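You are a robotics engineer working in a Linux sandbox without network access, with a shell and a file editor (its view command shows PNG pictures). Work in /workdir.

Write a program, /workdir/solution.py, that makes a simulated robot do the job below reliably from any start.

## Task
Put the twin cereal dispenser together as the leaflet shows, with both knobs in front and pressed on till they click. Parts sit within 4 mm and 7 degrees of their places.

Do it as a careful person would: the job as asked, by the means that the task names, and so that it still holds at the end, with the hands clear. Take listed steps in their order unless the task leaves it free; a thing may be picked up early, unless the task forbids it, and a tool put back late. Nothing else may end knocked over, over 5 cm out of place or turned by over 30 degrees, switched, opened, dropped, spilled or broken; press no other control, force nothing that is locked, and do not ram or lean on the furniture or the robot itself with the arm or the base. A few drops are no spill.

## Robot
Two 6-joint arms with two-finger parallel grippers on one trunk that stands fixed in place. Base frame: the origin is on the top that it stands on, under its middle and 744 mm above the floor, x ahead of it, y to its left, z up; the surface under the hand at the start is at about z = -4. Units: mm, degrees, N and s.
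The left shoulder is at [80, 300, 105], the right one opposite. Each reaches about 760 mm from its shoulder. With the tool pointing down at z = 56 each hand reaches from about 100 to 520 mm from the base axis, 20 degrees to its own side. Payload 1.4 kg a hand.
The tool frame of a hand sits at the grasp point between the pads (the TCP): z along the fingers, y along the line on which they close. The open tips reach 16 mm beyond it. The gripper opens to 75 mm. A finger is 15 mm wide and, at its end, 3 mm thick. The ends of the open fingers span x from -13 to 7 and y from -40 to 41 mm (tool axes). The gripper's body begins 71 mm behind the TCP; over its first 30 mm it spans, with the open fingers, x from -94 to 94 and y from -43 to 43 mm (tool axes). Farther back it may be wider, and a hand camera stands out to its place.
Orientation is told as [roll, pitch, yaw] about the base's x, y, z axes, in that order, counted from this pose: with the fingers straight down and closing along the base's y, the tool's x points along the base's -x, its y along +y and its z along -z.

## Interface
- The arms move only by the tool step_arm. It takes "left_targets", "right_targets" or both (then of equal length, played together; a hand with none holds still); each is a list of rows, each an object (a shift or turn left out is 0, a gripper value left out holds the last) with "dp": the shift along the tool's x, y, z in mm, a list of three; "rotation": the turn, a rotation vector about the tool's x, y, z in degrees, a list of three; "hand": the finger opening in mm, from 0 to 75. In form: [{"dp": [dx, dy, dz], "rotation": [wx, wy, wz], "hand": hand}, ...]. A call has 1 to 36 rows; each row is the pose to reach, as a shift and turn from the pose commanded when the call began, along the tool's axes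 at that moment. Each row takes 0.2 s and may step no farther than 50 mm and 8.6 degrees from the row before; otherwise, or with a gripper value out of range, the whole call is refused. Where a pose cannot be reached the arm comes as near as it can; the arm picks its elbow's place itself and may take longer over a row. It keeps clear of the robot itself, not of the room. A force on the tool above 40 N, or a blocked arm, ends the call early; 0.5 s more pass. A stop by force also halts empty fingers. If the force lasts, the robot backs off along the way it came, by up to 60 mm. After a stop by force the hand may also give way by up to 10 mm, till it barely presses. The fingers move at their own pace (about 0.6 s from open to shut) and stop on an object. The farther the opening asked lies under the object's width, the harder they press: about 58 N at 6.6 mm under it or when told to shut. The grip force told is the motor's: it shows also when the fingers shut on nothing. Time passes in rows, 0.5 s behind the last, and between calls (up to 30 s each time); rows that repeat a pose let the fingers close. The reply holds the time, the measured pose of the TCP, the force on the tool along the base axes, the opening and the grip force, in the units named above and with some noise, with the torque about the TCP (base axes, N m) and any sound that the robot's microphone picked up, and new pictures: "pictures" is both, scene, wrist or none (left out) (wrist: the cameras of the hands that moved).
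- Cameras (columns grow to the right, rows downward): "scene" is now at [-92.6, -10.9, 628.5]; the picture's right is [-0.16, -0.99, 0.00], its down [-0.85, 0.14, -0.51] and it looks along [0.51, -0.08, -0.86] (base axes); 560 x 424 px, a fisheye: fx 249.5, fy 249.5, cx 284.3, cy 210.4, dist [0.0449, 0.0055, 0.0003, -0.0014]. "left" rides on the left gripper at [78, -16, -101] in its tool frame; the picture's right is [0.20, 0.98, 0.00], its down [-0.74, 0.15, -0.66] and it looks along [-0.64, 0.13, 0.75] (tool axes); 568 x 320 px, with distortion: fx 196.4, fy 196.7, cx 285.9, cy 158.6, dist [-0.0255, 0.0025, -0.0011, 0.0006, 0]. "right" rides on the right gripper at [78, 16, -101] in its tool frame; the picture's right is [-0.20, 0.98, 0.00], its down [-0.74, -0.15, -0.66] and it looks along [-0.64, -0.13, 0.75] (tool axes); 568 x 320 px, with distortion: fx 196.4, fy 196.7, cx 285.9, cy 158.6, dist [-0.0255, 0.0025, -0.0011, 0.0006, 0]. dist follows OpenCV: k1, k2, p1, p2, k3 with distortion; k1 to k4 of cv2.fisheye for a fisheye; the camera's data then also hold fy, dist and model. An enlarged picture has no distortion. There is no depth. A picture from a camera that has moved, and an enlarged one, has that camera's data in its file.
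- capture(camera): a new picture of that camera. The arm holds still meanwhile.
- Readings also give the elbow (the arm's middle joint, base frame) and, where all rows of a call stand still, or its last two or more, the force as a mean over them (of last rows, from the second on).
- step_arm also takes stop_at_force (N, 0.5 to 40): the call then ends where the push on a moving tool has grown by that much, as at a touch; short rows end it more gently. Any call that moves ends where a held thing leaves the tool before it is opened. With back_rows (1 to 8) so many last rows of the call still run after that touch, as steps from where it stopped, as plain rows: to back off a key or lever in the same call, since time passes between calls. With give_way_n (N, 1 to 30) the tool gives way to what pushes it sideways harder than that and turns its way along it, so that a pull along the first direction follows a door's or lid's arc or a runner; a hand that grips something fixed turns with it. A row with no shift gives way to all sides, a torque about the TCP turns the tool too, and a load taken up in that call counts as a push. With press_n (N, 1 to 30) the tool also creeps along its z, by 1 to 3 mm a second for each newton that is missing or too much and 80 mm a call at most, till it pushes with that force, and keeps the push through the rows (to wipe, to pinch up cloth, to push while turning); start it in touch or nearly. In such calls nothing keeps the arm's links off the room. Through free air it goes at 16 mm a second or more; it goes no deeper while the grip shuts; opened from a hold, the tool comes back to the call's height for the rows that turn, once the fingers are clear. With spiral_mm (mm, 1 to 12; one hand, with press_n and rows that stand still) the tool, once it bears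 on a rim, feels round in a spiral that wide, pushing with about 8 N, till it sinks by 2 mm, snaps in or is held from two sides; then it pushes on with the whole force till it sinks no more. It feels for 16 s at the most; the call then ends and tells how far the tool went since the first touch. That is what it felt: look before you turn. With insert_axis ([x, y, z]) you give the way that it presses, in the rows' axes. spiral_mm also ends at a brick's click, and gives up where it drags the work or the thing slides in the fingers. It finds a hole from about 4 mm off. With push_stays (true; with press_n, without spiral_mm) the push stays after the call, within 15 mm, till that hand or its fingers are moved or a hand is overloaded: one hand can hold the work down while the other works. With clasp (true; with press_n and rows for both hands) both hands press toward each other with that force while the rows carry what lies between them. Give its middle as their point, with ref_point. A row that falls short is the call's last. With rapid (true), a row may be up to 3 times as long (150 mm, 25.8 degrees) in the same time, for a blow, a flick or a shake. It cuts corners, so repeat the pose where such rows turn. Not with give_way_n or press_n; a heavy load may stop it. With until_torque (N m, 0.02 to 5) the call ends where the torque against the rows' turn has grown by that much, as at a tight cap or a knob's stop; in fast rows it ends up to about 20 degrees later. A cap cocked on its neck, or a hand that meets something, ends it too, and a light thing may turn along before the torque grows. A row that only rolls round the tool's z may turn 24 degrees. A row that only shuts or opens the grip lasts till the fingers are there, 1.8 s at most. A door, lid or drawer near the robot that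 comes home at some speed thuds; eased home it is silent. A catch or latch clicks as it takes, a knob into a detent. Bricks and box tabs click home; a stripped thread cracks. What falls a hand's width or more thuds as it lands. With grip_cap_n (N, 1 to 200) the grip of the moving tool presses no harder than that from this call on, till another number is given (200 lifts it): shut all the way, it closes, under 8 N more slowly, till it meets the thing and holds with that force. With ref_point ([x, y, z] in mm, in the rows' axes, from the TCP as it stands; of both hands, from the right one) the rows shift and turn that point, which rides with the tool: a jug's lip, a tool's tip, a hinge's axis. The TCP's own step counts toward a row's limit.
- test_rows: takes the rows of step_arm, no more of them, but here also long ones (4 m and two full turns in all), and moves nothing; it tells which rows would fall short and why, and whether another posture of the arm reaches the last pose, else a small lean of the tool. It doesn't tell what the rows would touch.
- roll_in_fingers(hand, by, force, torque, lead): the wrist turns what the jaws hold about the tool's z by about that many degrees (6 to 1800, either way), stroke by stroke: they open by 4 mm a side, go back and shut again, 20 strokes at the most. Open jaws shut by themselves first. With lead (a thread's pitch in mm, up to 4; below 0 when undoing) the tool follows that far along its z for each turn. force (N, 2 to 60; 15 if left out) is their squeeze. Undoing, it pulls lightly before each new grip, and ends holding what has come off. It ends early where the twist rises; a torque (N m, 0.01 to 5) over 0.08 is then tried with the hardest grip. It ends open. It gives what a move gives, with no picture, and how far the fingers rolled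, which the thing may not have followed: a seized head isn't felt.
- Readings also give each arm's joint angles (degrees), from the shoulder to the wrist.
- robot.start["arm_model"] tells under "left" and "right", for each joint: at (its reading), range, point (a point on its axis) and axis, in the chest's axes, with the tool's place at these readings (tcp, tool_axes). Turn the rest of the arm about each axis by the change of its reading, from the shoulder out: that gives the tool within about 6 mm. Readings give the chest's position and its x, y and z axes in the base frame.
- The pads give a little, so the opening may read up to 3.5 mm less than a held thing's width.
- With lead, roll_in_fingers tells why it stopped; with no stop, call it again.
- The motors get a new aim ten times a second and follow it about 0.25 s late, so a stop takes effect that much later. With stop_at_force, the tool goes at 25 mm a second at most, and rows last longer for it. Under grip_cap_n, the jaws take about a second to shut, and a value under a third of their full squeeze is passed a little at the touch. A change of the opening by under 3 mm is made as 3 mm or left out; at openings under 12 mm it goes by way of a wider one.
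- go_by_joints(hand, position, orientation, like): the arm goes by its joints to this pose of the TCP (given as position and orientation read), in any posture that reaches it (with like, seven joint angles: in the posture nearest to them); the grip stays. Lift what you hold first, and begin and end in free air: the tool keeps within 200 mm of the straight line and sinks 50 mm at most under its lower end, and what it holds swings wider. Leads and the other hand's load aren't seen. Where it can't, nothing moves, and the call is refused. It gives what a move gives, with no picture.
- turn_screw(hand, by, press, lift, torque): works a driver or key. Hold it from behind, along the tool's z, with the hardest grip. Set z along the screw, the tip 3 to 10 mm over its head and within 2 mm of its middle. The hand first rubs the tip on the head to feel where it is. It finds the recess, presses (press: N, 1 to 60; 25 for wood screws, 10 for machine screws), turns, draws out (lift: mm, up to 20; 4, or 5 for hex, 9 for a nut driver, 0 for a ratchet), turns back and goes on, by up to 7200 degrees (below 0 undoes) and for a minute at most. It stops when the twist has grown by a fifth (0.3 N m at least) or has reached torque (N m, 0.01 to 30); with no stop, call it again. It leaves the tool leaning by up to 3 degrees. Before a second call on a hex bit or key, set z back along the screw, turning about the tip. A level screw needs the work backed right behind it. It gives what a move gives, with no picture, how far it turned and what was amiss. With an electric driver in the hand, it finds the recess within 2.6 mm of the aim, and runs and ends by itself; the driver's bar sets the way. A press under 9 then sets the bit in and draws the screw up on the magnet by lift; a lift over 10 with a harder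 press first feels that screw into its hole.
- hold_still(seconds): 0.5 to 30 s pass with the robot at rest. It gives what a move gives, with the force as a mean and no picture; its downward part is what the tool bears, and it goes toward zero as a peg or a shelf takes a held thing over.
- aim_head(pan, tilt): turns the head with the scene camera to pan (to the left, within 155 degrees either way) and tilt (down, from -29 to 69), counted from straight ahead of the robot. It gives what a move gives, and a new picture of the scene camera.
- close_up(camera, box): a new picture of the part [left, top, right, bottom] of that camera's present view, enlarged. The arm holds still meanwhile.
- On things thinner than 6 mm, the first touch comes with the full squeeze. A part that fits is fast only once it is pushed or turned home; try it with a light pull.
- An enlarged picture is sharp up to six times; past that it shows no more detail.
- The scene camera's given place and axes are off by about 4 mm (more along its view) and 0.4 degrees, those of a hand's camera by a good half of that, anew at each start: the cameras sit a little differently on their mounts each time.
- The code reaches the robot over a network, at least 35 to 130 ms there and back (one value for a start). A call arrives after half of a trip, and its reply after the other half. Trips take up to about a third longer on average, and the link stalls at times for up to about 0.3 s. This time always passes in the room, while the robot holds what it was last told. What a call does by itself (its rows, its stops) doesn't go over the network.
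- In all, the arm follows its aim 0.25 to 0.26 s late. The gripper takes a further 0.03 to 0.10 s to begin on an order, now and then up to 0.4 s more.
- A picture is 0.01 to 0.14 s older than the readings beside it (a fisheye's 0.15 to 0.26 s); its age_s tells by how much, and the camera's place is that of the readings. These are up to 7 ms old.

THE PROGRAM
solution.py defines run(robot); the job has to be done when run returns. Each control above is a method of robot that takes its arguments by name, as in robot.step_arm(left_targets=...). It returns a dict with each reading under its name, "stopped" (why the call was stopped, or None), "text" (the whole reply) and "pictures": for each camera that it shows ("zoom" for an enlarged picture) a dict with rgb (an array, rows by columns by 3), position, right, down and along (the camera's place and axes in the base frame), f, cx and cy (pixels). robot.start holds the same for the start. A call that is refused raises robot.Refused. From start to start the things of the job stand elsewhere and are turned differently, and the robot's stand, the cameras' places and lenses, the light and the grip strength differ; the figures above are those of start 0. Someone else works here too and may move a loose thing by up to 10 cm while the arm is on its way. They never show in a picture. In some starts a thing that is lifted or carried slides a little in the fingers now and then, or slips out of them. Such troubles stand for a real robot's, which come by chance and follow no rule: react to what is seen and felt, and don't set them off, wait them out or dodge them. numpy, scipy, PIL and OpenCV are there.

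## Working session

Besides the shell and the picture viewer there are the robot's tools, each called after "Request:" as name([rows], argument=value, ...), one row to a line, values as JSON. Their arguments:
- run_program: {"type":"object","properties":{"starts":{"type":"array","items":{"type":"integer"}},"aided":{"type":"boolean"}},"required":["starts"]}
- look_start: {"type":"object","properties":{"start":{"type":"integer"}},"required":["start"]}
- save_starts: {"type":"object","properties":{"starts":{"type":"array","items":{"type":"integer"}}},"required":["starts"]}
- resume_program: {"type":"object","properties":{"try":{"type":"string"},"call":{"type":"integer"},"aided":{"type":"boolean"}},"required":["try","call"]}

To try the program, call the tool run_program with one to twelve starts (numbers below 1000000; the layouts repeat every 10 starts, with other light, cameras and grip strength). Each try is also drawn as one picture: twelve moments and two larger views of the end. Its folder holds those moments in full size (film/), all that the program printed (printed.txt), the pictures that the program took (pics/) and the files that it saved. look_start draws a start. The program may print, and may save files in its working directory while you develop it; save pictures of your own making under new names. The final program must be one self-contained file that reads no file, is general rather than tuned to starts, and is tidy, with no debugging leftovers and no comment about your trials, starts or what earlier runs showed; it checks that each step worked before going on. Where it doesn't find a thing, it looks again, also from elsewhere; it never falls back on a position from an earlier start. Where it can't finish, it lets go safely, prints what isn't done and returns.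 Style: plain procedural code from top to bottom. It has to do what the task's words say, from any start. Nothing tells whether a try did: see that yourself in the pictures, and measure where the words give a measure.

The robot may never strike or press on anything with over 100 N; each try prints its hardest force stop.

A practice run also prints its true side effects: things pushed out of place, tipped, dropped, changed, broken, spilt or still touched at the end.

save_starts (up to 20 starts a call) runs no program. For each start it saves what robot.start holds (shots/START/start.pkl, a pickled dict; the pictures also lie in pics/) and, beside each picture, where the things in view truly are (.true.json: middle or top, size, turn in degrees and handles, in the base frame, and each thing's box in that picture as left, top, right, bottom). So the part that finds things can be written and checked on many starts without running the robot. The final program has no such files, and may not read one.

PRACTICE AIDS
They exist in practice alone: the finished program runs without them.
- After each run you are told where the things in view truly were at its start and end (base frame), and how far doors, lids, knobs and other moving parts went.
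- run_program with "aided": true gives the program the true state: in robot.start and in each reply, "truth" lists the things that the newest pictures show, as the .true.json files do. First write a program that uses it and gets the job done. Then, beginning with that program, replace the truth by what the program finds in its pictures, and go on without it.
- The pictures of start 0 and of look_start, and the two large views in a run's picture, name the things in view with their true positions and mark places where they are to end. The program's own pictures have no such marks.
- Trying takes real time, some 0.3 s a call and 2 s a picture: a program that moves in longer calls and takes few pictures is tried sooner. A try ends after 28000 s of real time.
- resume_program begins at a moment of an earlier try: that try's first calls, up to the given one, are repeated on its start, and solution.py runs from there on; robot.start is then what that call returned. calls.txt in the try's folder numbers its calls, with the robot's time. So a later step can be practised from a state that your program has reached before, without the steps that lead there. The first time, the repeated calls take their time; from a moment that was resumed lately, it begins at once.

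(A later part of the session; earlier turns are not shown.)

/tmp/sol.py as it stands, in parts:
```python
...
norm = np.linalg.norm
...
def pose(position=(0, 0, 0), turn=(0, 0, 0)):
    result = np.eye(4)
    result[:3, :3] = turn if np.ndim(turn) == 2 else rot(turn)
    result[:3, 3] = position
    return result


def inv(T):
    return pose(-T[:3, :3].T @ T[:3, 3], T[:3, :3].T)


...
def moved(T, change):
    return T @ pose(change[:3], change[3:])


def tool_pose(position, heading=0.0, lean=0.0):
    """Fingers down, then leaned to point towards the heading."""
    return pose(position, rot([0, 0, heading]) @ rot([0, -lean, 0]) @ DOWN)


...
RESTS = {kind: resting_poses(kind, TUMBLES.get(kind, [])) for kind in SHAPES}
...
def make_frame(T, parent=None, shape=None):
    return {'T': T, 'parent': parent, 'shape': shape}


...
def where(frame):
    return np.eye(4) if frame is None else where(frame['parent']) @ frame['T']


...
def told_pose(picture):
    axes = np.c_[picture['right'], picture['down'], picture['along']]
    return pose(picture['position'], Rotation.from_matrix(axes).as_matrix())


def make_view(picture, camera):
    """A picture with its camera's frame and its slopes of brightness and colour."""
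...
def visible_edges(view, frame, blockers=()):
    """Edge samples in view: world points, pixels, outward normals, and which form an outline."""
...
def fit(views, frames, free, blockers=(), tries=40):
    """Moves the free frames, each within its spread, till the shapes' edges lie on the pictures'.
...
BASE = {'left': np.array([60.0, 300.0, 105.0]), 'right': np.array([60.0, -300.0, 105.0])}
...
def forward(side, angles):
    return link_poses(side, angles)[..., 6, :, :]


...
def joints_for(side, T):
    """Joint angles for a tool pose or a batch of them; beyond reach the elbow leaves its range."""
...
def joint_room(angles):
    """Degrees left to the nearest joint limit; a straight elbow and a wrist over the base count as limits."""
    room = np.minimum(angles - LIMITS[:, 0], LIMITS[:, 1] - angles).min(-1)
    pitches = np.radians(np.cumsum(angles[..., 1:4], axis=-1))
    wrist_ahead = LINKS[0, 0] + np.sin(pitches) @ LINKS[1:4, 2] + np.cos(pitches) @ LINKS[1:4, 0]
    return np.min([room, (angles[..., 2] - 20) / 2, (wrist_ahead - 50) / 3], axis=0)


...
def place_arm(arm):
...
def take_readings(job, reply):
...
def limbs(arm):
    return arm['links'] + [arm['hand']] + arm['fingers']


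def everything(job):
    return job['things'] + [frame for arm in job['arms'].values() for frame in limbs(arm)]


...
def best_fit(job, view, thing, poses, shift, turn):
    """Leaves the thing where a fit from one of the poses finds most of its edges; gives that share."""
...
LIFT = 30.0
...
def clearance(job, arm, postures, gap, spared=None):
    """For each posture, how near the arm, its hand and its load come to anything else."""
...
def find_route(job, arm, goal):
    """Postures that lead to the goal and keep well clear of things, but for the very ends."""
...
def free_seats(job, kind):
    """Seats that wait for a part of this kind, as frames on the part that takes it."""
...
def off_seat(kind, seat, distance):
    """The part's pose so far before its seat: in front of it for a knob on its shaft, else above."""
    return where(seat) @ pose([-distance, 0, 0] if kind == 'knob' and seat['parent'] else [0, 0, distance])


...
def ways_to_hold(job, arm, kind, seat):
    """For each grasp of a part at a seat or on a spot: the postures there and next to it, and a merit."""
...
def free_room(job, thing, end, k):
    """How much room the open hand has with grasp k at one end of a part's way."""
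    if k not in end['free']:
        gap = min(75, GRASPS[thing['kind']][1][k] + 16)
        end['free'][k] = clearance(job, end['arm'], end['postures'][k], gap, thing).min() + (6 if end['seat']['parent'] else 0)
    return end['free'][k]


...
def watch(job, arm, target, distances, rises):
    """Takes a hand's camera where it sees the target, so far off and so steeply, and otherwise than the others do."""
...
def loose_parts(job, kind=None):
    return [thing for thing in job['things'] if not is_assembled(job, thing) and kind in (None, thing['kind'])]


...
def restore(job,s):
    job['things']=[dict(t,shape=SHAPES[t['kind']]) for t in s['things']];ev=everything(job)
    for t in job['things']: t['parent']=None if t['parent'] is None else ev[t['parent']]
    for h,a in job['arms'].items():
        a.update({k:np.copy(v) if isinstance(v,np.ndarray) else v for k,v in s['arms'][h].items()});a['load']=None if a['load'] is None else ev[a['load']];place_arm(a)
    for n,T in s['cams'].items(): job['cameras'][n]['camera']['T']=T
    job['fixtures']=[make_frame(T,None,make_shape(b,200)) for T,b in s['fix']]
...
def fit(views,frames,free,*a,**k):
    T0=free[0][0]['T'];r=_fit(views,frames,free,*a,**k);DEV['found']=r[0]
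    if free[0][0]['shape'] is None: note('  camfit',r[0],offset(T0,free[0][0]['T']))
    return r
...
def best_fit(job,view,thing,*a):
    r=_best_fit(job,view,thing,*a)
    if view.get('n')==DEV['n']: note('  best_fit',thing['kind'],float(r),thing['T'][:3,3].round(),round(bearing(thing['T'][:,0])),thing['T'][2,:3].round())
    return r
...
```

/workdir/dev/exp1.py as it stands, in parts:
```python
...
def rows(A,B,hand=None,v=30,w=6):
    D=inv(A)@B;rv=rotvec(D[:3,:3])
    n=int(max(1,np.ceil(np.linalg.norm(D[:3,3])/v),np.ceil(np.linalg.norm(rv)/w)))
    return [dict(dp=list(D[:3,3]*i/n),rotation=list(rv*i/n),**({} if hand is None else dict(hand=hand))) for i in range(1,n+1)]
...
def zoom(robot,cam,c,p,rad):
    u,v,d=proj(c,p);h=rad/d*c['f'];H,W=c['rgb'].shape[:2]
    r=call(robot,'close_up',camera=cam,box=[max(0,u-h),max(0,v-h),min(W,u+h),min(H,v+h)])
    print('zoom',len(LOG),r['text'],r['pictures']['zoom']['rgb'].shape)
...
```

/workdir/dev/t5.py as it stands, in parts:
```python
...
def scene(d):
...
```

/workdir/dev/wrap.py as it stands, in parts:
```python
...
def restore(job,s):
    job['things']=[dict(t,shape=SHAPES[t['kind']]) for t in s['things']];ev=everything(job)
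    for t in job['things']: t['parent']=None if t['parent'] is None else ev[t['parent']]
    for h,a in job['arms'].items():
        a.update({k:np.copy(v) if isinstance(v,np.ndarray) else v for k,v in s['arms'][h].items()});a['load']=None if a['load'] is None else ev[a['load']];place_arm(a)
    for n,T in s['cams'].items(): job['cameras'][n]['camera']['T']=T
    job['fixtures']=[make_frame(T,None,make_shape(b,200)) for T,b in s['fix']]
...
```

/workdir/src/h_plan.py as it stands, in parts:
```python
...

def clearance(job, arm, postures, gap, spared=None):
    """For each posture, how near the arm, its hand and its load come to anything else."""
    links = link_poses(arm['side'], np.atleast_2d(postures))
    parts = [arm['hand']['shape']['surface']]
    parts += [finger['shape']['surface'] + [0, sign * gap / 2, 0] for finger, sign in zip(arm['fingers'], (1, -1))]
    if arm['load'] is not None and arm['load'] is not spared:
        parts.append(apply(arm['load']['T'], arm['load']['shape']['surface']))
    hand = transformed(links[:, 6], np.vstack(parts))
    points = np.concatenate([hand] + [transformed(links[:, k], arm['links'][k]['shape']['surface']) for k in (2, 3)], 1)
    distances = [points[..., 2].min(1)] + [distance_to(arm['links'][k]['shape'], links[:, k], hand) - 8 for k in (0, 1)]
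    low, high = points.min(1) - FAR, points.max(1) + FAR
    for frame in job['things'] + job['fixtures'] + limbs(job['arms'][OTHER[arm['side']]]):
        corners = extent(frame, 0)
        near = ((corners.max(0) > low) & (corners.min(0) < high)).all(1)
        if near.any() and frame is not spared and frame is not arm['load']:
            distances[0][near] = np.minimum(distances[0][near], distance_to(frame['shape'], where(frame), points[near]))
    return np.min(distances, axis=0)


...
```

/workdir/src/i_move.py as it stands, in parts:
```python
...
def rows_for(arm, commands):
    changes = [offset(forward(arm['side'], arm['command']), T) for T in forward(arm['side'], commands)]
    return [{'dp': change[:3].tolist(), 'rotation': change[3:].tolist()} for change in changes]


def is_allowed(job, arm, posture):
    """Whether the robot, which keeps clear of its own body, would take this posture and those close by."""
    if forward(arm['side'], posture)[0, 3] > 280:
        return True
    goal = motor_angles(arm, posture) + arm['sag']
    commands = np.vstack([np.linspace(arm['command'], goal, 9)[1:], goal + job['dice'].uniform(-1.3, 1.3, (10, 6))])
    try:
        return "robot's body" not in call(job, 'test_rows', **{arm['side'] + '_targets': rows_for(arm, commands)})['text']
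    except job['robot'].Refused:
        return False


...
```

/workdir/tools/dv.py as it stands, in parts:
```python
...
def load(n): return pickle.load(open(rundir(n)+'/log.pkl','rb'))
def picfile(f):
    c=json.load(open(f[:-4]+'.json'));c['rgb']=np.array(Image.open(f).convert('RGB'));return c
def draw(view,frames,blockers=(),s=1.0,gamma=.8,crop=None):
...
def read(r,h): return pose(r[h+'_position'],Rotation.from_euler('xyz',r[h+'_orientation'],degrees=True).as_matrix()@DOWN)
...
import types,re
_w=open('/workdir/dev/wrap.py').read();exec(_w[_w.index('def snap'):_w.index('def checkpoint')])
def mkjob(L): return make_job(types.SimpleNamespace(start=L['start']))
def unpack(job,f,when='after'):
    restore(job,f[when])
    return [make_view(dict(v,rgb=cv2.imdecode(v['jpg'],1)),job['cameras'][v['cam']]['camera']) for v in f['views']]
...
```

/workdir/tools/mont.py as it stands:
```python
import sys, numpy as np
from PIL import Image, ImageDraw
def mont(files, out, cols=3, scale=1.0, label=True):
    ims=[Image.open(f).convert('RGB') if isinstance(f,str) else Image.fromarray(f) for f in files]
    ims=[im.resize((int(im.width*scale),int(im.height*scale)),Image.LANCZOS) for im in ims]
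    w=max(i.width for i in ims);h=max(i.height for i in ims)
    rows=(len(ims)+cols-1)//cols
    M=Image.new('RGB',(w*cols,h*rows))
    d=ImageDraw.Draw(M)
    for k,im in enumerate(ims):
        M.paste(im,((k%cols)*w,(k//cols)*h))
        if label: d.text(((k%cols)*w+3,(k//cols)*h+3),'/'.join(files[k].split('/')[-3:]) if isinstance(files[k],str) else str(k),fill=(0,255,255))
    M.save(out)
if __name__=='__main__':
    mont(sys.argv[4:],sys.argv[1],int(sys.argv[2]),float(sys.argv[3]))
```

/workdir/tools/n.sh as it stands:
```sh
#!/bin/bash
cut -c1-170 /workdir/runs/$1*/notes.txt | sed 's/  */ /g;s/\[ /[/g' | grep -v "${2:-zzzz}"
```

View /workdir/v/a.png

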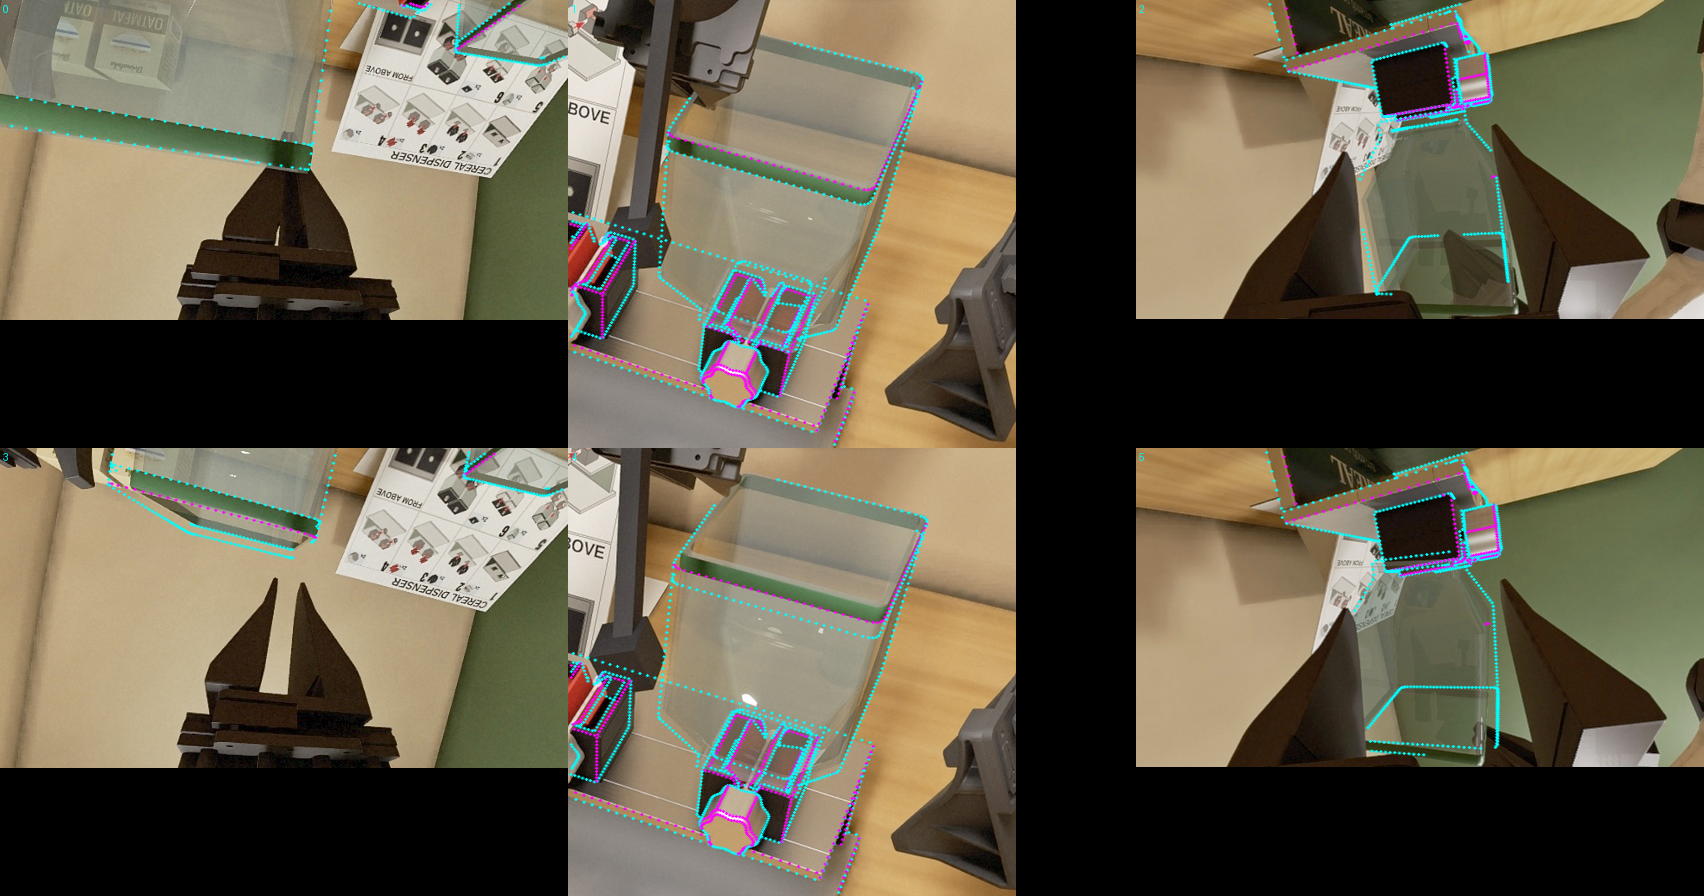

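```bash
cd /workdir && cat > dev/t7.py <<'E'
__name__='x';exec(open('/workdir/dev/t5.py').read())
for d in sorted(glob.glob('runs/01[56]*')):
    if not os.path.exists(d+'/log.pkl'): continue
    job,V,G=scene(d)
    Z=sorted(glob.glob(d+'/pics/*zoom.png'),key=lambda f:int(f.split('/')[-1].split('_')[0]))
    p=picfile(Z[3]);cam=make_frame(told_pose(p));v=make_view(p,cam);o=[]
    tz=pickle.load(open(d+'/scene.pkl','rb'))['start']['truth'][0]['centre'][2]-57
    for z in range(-12,30,4):
        cam['T']=pose([0,0,z])@told_pose(p);t=dict(G[0]);o.append(best_fit(job,v,t,[pose([.8*(z+tz),0,0])@t['T']],5,2))
    cam['T']=pose([0,0,4])@told_pose(p);t=dict(G[0]);best_fit(job,v,t,[t['T']],5,2);r=[]
    for _ in range(2):
        f=fit([v],[t],[(t,[7,4,8,.4,.4,1.5])],(),200)[0][0];r+=[f,4-t['T'][2,3]]
    print(d[-4:],tz,np.array(o),np.array(r))
E
python3 dev/t7.py
```

```text
art1 -6.0 [ 0.30  0.36  0.42  0.51  0.67  0.58  0.60  0.55  0.46  0.35  0.29] [ 0.80  5.40  0.80  5.41]
art2 -4.0 [ 0.40  0.40  0.43  0.67  0.72  0.45  0.48  0.47  0.45  0.37  0.41] [ 0.78  2.26  0.78  2.24]
art3 -6.0 [ 0.43  0.34  0.33  0.49  0.57  0.70  0.53  0.63  0.52  0.41  0.34] [ 0.81  7.98  0.81  8.00]
t101 -6.0 [ 0.33  0.43  0.40  0.36  0.46  0.67  0.70  0.46  0.48  0.49  0.45] [  0.77  10.88   0.77  10.93]
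t102 -9.0 [ 0.30  0.38  0.38  0.38  0.44  0.56  0.75  0.53  0.51  0.50  0.46] [  0.78  11.55   0.78  11.56]
t104 -10.0 [ 0.32  0.39  0.39  0.37  0.38  0.51  0.75  0.62  0.52  0.54  0.51] [  0.80  13.09   0.80  13.10]
t106 -10.0 [ 0.38  0.35  0.38  0.41  0.39  0.40  0.49  0.61  0.63  0.49  0.55] [  0.75  18.56   0.75  18.59]
t107 -5.0 [ 0.31  0.37  0.39  0.39  0.41  0.53  0.72  0.52  0.48  0.49  0.48] [  0.73  12.43   0.73  12.48]
t108 -3.0 [ 0.32  0.30  0.35  0.43  0.65  0.72  0.46  0.43  0.46  0.48  0.41] [ 0.77  6.29  0.77  6.30]
```

```bash
cd /workdir && cat > dev/knobviews.py <<'E'
exec(open('/workdir/tools/dv.py').read())
import os
out=[]
for d in ['runs/016_start101','runs/016_start104','runs/016_start106','runs/015_start3']:
    L=pickle.load(open(d+'/log.pkl','rb'));k=0
    for F in L['fits']:
        i=F['subjects'][0][0]
        if i is not None and F['after']['things'][i]['kind']=='knob' and F['ok']:
            k+=1
            if k<26: out.append((d,F))
    if not os.path.exists(d+'/start.pkl'): pickle.dump(L['start'],open(d+'/start.pkl','wb'))
pickle.dump(out,open('dev/knobfits.pkl','wb'));print(len(out))
E
python3 dev/knobviews.py; cat > dev/t8.py <<'E'
exec(open('/workdir/tools/dv.py').read())
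K=pickle.load(open('dev/knobfits.pkl','rb'));ims=[]
for d,F in [K[i] for i in (0,2,4,8,27,33)]:
    job=mkjob(dict(start=pickle.load(open(d+'/start.pkl','rb'))));V=unpack(job,F);t=job['things'][F['subjects'][0][0]]
    for v in V:
        s=5*norm(where(v['camera'])[:3,3]-where(t)[:3,3])/v['f']
        if len(visible_edges(v,t,everything(job))[0]): ims.append(draw(v,[t],everything(job),s=s,crop=(300,300)))
mont(ims[:12],'v/a.png',4)
E
python3 dev/t8.py; grep -h 'knob\|short\|snap' runs/016_start10[146]/notes.txt | grep -v 'measure\|best_fit\|CHECK'| sed 's/  */ /g;s/\[ /[/g' | grep -A2 'down knob'| cut -c1-90
```

```text
99
569 780s down knob [-1.02 -0.27 0.01 0.12 0.88 -0.36] [-2.9 0.4 -0.1]
572 780s short 2.37
579 790s REPLY step_arm None {'heard': 'snap'}
--
656 940s down knob [-1.59 0.26 0.1 -0.15 1.33 0.83] [-4. -1.9 0.5]
659 940s short 1.91
666 950s REPLY step_arm None {'heard': 'snap'}
--
416 561s down knob [0.02 -0.48 -0.23 0.02 0.52 -0.78] [-4.1 0.2 0.6]
419 561s short 0.76
426 570s REPLY step_arm None {'heard': 'snap'}
--
619 752s down knob [-0.41 -0.48 0.47 -0.47 0.64 0.91] [-4.2 -1.9 -0.1]
622 752s short 0.90
629 762s REPLY step_arm None {'heard': 'snap'}
--
322 526s down knob [-0.54 -0.34 0.4 0.09 1.08 -0.2 ] [-3.9 1.4 1.4]
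325 526s short 2.43
333 537s REPLY step_arm None {'heard': 'snap'}
--
544 753s down knob [-2.27 0.11 0.27 -0.57 0.11 1.02] [-2.9 -0.9 1.2]
547 753s short 3.66
554 763s REPLY step_arm None {'heard': 'snap'}
```

View /workdir/v/a.png

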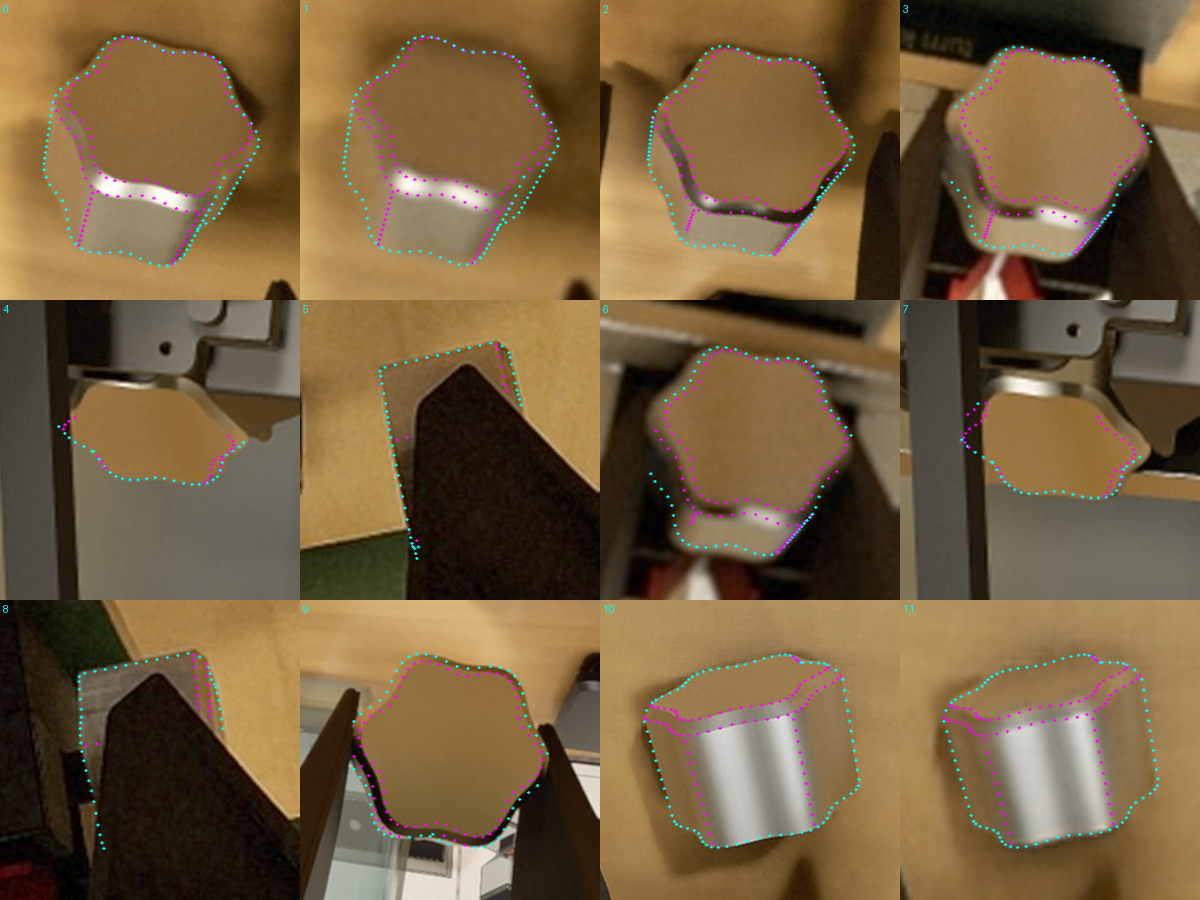

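```bash
cd /workdir && for r in 101 104 106; do echo == $r; tools/n.sh 016_start$r 'CHECK\|press\|best_fit' | grep -B3 'SETBACK\|left the tool' | cut -c1-125; done | head -90
```

```text
== 101
42 93s measure stand True 0.65 d [0. 0. 0. 0. 0. 0.] r[0. -0. 0. -0. -0. -0.]
108 101s plan chute right 2.10 35.00 [167. 209.] [149. 91. 0.]
112 121s measure chute False 0.12 d [0. 0. 0. 0. 0. 0.]
112 121s SETBACK a chute is not where it was
--
355 459s glide 6 [0.14 -0.43 -1.32] sag [-0.03 0.18 0.15 -0.17 0.11 -0.11]
356 461s gap 0 24.50
358 462s measure wheel True 0.72 d [0.2 0.1 0.5 -0.4 0.3 0. ] r[0.3 1.6 0.8 -0.2 0. 0. ]
358 462s SETBACK there is no free way for the right arm
--
453 572s glide 1 [-0.33 -0.31 -1.09] sag [-0.05 0.18 -0.16 0.05 -0.19 0.01]
454 573s gap 0 24.50
456 575s measure wheel True 0.76 d [0.3 0.1 0.7 -0.4 0.2 -0.1] r[-1. 1.2 0.7 -0.1 -0.1 -0.1]
456 575s SETBACK there is no free way for the right arm
--
601 825s measure knob True 0.55 d [0.1 0.8 0. 0. 0. -0.5] r[-0.3 0.5 0.1 -0. 0. -0.1]
602 827s gap 0 37.10
604 829s measure knob True 0.56 d [-0.2 0.3 -0.1 -0.1 -0.1 0. ] r[0.5 -0.5 0.1 0.1 0. 0.1]
606 842s SETBACK there is no free way for the left arm
== 104
260 292s measure chute True 0.58 d [-0.1 -0.1 -0.5 0.4 0.6 -0. ] l[-0.8 1.6 0.6 -0.1 -0. -0.3] r[0. -0. 0. -0. -0. -0.]
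260 292s seated chute [-0.3 0.26 0.46 -0.12 0.36 -0.22]
261 294s gap 75 75.00
261 294s SETBACK the left arm does not reach far enough
--
495 610s measure knob True 0.56 d [-1.1 -0. 0. 0. 0. 0. ] r[0.6 0. 0.4 0. 0.2 -0.1]
496 612s gap 0 37.00
498 614s measure knob True 0.50 d [-0.3 0.2 0.6 -0.1 0.3 0. ] r[0.1 0.1 0.2 -0.1 -0. 0.1]
500 620s REPLY step_arm stopped in row 7 (right hand): the held thing left the tool; the commanded pose is now the measured o
500 620s SETBACK the right arm stopped: stopped in row 7 (right hand): the held thing left the tool; the commanded pose is no
--
710 897s measure hopper True 0.72 d [-0.4 -0.1 0. 0. 0. -0.5] r[-0.1 -0.1 -0. 0. 0. -0. ]
711 899s gap 0 2.90
713 901s measure hopper True 0.81 d [-2.7 0.6 -1.5 0.2 1.7 -0. ] r[0. 0. 0. 0. 0. 0.]
714 902s REPLY step_arm stopped in row 5 (right hand): the held thing left the tool; the commanded pose is now the measured o
714 902s SETBACK the right arm stopped: stopped in row 5 (right hand): the held thing left the tool; the commanded pose is no
--
786 1028s measure lid True 0.64 d [0. -0.1 0. 0. 0. -0.2] l[0. -0.1 0.1 0. -0. -0.1]
787 1030s gap 0 24.50
789 1032s measure lid True 0.61 d [0.9 0.5 -0.1 0.1 -0.3 0.3] l[0. 0. 0. 0. 0. 0.]
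790 1038s REPLY step_arm stopped in row 26 (left hand): the held thing left the tool; the commanded pose is now the measured 
790 1038s SETBACK the left arm stopped: stopped in row 26 (left hand): the held thing left the tool; the commanded pose is no
== 106
207 344s seated wheel [0.88 0.68 0.56 -0. -0.37 -0.06]
220 362s plan wheel left 8.21 25.00 [243. 365.] [423. 127. 140.]
223 370s measure wheel False 0.12 d [0. 0. 0. 0. 0. 0.]
223 370s SETBACK a wheel is not where it was
--
340 544s seated knob [-1.04 -0.5 -0.3 0. 0.38 -0.43]
399 558s plan knob right 1.23 27.50 [179. -259.] [180. 151. 17.]
402 576s measure knob False 0.30 d [0. 0. 0. 0. 0. 0.]
402 576s SETBACK a knob is not where it was
--
705 1030s gap 0 24.60
707 1032s measure lid True 0.69 d [2.2 0.5 0. 0.2 -0.3 0.2] r[0. 0. 0. 0. 0. 0.]
714 1058s measure lid True 0.65 d [0.9 0.2 -0.2 -0.4 -0. -1.7] l[0.3 -0.3 -4.2 -0.1 -0.3 -0.8] r[5.8 2. 2.3 -0.7 0.9 -1. ]
714 1058s SETBACK the right arm does not reach far enough
--
817 1287s glide 2 [-0.29 -1.2 0.71] sag [0.16 -0.91 0.94 -1.37 0.38 0.03]
820 1287s measure lid True 0.73 d [0.4 0.1 -0.1 -0. 0. -0.1] l[0.2 -2.2 0.6 0.1 0.1 0.2] r[0. 0. 0.2 0.3 -0. 0. ]
820 1287s line_up lid [-7.52 -1.28 5.79 0.13 -1.81 2.46]
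820 1287s SETBACK the left arm does not reach far enough
--
842 1342s gap 0 24.80
844 1343s measure lid True 0.73 d [0.2 0. 0.1 0.1 -0.1 0.1] l[0. 0. 0. 0. 0. 0.]
850 1360s measure lid True 0.69 d [0.1 -0. -0. 0. -0.1 -0.3] l[0.3 2.7 5.8 -0.7 -0.5 0.7] r[0.1 0.7 0.1 -0.2 -0. -0.3]
850 1360s SETBACK the left arm does not reach far enough
--
872 1413s gap 0 24.80
874 1415s measure lid True 0.71 d [1.3 0.1 0.1 -0. -0.3 -0. ] l[0. 0. 0. 0. 0. 0.]
880 1434s measure lid True 0.70 d [0.2 -0.3 -0.1 0.2 0. 0.9] l[2.2 -0.6 3.9 0.3 0.1 0.7] r[-1.3 -0.4 -1.5 0. 0.1 -0.2]
880 1434s SETBACK the left arm does not reach far enough
```

```bash
cd /workdir && tools/n.sh 016_start101 | grep 'plan' | cut -c1-90; cat > dev/t9.py <<'E'
exec(open('/workdir/tools/dv.py').read())
L=load((16,101));job=mkjob(L)
for n in (358,456):
    F=[f for f in L['fits'] if f['n']==n][-1];restore(job,F['after']);arm=job['arms']['right'];t=arm['load'];seat=free_seats(job,'wheel')[0]
    goal=joints_for('right',off_seat('wheel',seat,59)@inv(t['T']));E=np.array([arm['posture'],goal])
    print(E,joint_room(E),clearance(job,arm,E,arm['gap']),arm['errors'][3:9])
F=[f for f in L['fits'] if f['n']==604][-1];restore(job,F['after']);take_readings(job,[l for l in L['log'] if l[0]==606][0][3])
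seat=free_seats(job,'knob')[0];arm=job['arms']['left']
def travel(job,arm,goal,gap=None):
    E=np.array([arm['posture'],goal]);t0=time.time()
    try: r=len(find_route(job,arm,goal))
    except Setback: r='FAIL'
    print(goal,clearance(job,arm,E,arm['gap']),r,round(time.time()-t0,1))
for _ in range(6): watch(job,arm,where(seat)[:3,3],(240,360),(0,35))
E
python3 dev/t9.py
```

```text
108 101s plan chute right 2.10 35.00 [167. 209.] [149. 91. 0.]
132 137s plan chute left 7.74 25.00 [126. 127.] [355. 173. 95.]
186 231s plan chute left 7.33 25.00 [223. -43.] [363. 44. 95.]
237 310s plan wheel left 6.79 30.00 [274. -181.] [363. 44. 140.]
332 390s plan wheel right -1.16 2.50 [251. 329.] [174. -41. 20.]
427 494s plan wheel right -5.20 2.50 [252. 323.] [152. -102. 20.]
474 604s plan wheel left -3.31 47.50 [251. 320.] [355. 173. 140.]
535 712s plan knob left 4.97 30.00 [123. 450.] [310. 170. 141.]
594 812s plan knob right 7.73 45.00 [391. -323.] [318. 42. 141.]
623 876s plan knob right 6.92 37.50 [398. -325.] [318. 42. 141.]
681 976s plan hopper right 6.39 55.00 [449. -114.] [364. 45. 149.]
729 1054s plan hopper left 8.44 45.00 [394. 330.] [356. 173. 149.]
777 1130s plan lid right 6.95 52.50 [515. -267.] [364. 47. 292.]
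825 1215s plan lid left 8.17 47.50 [375. 530.] [357. 175. 292.]Traceback (most recent call last):
  File "/workdir/dev/t9.py", line 4, in <module>
    F=[f for f in L['fits'] if f['n']==n][-1];restore(job,F['after']);arm=job['arms']['right'];t=arm['load'];seat=free_seats(job,'wheel')[0]
                                                                                                                  ~~~~~~~~~~~~~~~~~~~~~~~^^^
IndexError: list index out of range
```

```bash
cd /workdir && python3 - <<'E'
s=open('dev/wrap.py').read()
s=s.replace("    for h,a in job['arms'].items():\n        a.update({k:np.copy","    job['stand']=next((t for t in job['things'] if t['kind']=='stand'),job['stand'])\n    for h,a in job['arms'].items():\n        a.update({k:np.copy")
open('dev/wrap.py','w').write(s)
E
cat > dev/t9.py <<'E'
exec(open('/workdir/tools/dv.py').read())
L=load((16,101));job=mkjob(L)
c={}
for n,ctl,k,r,a in L['log']:
    if ctl=='test_rows' and 270<n<332:
        side=list(k)[0].split('_')[0];rows=k[side+'_targets'];T0=forward(side,a[side]['command'])
        T=moved(T0,np.r_[rows[7]['dp'],rows[7]['rotation']])
        if norm(T[:2,3]-[251,329])<40: print(side,T[:3,3].round(),joints_for(side,T).round(),r['text'][:130].replace('\n',' '))
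restore(job,L['ck'][max(k for k in L['ck'] if k<332)]);arm=job['arms']['left'];t=loose_parts(job,'wheel')[0];print(arm['errors'][:9]);job['tried']=[]
for a in job['arms'].values(): a['angles']=joints_for(a['side'],tool_pose([280,BASE[a['side']][1],440],0,82));place_arm(a)
s=ways_to_hold(job,arm,'wheel',make_frame(t['T']));e=ways_to_hold(job,arm,'wheel',free_seats(job,'wheel')[0])
for k in range(8,30,2): print(-15+2.5*k,s['postures'][k,0].round(),np.array([s['merit'][k],e['merit'][k],free_room(job,t,s,k),free_room(job,t,e,k)]))
F=[f for f in L['fits'] if f['n']==604][-1];restore(job,F['after']);take_readings(job,[l for l in L['log'] if l[0]==606][0][3])
seat=free_seats(job,'knob')[0];arm=job['arms']['left']
def travel(job,arm,goal,gap=None):
    E=np.array([arm['posture'],goal]);t0=time.time()
    try: r=len(find_route(job,arm,goal))
    except Setback: r='FAIL'
    print(goal,clearance(job,arm,E,arm['gap']),r,round(time.time()-t0,1))
for _ in range(6): watch(job,arm,where(seat)[:3,3],(240,360),(0,35))
E
python3 dev/t9.py
```

```text
left [ 274.00  336.00   32.00] [  49.00   24.00  128.00   65.00   66.00   57.00] every row is in reach
left [ 226.00  304.00   34.00] [ 13.00 -20.00 142.00  58.00  26.00  78.00] every row is in reach
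left [ 244.00  341.00   31.00] [  7.00 -24.00 145.00  44.00 -16.00 -44.00] every row is in reach
right [ 258.00  303.00   23.00] [ 76.00  48.00  89.00 -17.00   0.00 -86.00] every row is in reach
[-17.50   3.27   7.09   0.00  -0.49   0.19  -3.00  -0.65   2.54]
5.0 [  6.00 -10.00 132.00  53.00   2.00  21.00] [ 13.57   -inf -11.78   7.38]
10.0 [  7.00 -15.00 135.00  50.00   4.00  22.00] [13.59  -inf -5.53  7.38]
15.0 [  9.00 -20.00 139.00  47.00   6.00  24.00] [ 13.60   4.56   1.26   7.38]
20.0 [ 11.00 -24.00 142.00  44.00   9.00  25.00] [13.61 11.01 -2.75  7.38]
25.0 [ 13.00 -29.00 146.00  41.00  12.00  27.00] [13.62 13.61 -5.47  7.38]
30.0 [ 16.00 -34.00 149.00  38.00  15.00  28.00] [13.52 12.83 -8.18  7.23]
35.0 [ 19.00 -38.00 153.00  36.00  19.00  29.00] [ 13.42  12.05 -15.47   7.23]
40.0 [ 22.00 -43.00 156.00  33.00  23.00  31.00] [ 13.31  11.27 -16.74   7.23]
45.0 [ 26.00 -47.00 160.00  31.00  28.00  32.00] [ 13.20  10.49 -15.71   7.23]
50.0 [ 30.00 -51.00 163.00  29.00  34.00  34.00] [ 13.08   9.71 -13.90   7.24]
55.0 [ 36.00 -55.00 166.00  28.00  40.00  36.00] [10.50  8.93 -6.02  7.24]
[  5.40 -44.77 119.98  77.79  46.67  54.99] [ 32.00  32.00] 1 0.0
[-112.45  -44.07  130.08   76.17  -58.58  -69.36] [ 32.00  32.00] FAIL 1.0
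```

```bash
cd /workdir && cat > dev/t9.py <<'E'
exec(open('/workdir/tools/dv.py').read())
is_allowed=lambda *a:True
L=load((16,101));job=mkjob(L)
F=[f for f in L['fits'] if f['n']==358][-1];restore(job,F['after']);arm=job['arms']['right'];t=arm['load']
print(arm['posture'],joint_room(arm['posture']),clearance(job,arm,arm['posture'],arm['gap']))
for h in range(-180,180,15):
    goal=joints_for('right',pose([174,-41,LIFT],[0,0,h])@RESTS['wheel'][0]@inv(t['T']))
    if joint_room(goal)>0:
        t0=time.time()
        try: r=len(find_route(job,arm,goal))
        except Setback: r='FAIL'
        print(h,goal.round(),clearance(job,arm,goal,arm['gap']),r,round(time.time()-t0,1))
for f in job['things']+job['fixtures']+limbs(job['arms']['left']):
    j=dict(job,things=[f],fixtures=[]);c=clearance(j,arm,arm['posture'],arm['gap'])[0]
    if c<24: print(f.get('kind'),where(f)[:3,3],c)
E
python3 dev/t9.py | head -30
```

```text
[ 79.88  46.00  85.01  -9.91  10.89 -85.28] 32.50530955121288 [ 9.47]
-180 [ 58.00   9.00 107.00  65.00  -2.00  58.00] [ 25.38] FAIL 2.8
-165 [ 60.00  11.00 105.00  66.00  -2.00  45.00] [ 20.53] 7 0.5
-150 [ 62.00  13.00 103.00  67.00  -1.00  32.00] [ 23.06] 3 0.8
-135 [ 64.00  14.00 102.00  67.00  -1.00  19.00] [ 30.00] FAIL 2.8
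-120 [  66.00   14.00  101.00   67.00    0.00    6.00] [ 30.00] FAIL 2.6
-105 [ 68.00  14.00 101.00  67.00   1.00  -7.00] [ 30.00] FAIL 2.5
-90 [ 70.00  14.00 102.00  67.00   1.00 -20.00] [ 30.00] 2 1.2
-75 [ 72.00  12.00 104.00  66.00   2.00 -33.00] [ 30.00] 3 0.1
-60 [ 73.00  10.00 106.00  65.00   2.00 -47.00] [ 30.00] 2 0.3
-45 [ 75.00   8.00 109.00  64.00   3.00 -60.00] [ 27.07] 5 0.4
-30 [ 75.00   5.00 112.00  63.00   3.00 -74.00] [ 22.51] 5 0.3
-15 [ 76.00   3.00 115.00  62.00   3.00 -89.00] [ 25.21] 2 0.2
0 [  75.00   -0.00  117.00   62.00    3.00 -105.00] [ 30.00] 3 0.4
120 [ 58.00  -1.00 119.00  62.00  -3.00 118.00] [ 30.00] FAIL 3.1
135 [ 57.00   1.00 116.00  62.00  -3.00 102.00] [ 30.00] 2 2.8
150 [ 57.00   4.00 113.00  63.00  -3.00  87.00] [ 30.00] 8 1.6
165 [ 57.00   7.00 110.00  64.00  -3.00  72.00] [ 30.00] 4 1.1
stand [ 367.12  108.93    0.00] 9.47145796720806
chute [ 363.29   43.97   95.14] 10.63018928855952
wheel [ 250.18  322.57   40.85] 10.63018928855952
wheel [ 365.14   44.35  140.37] 10.63018928855952
hopper [ 448.56 -114.19    0.00] 10.63018928855952
hopper [ 393.87  330.53    0.00] 10.63018928855952
lid [ 375.45  529.57    0.00] 10.63018928855952
lid [ 515.00 -266.76    0.00] 10.63018928855952
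knob [ 391.21 -323.29   17.17] 10.63018928855952
knob [ 122.51  450.00   17.17] 10.63018928855952
chute [ 354.83  173.09   95.00] 10.63018928855952
None [ 0.00  0.00  0.00] 10.63018928855952
```

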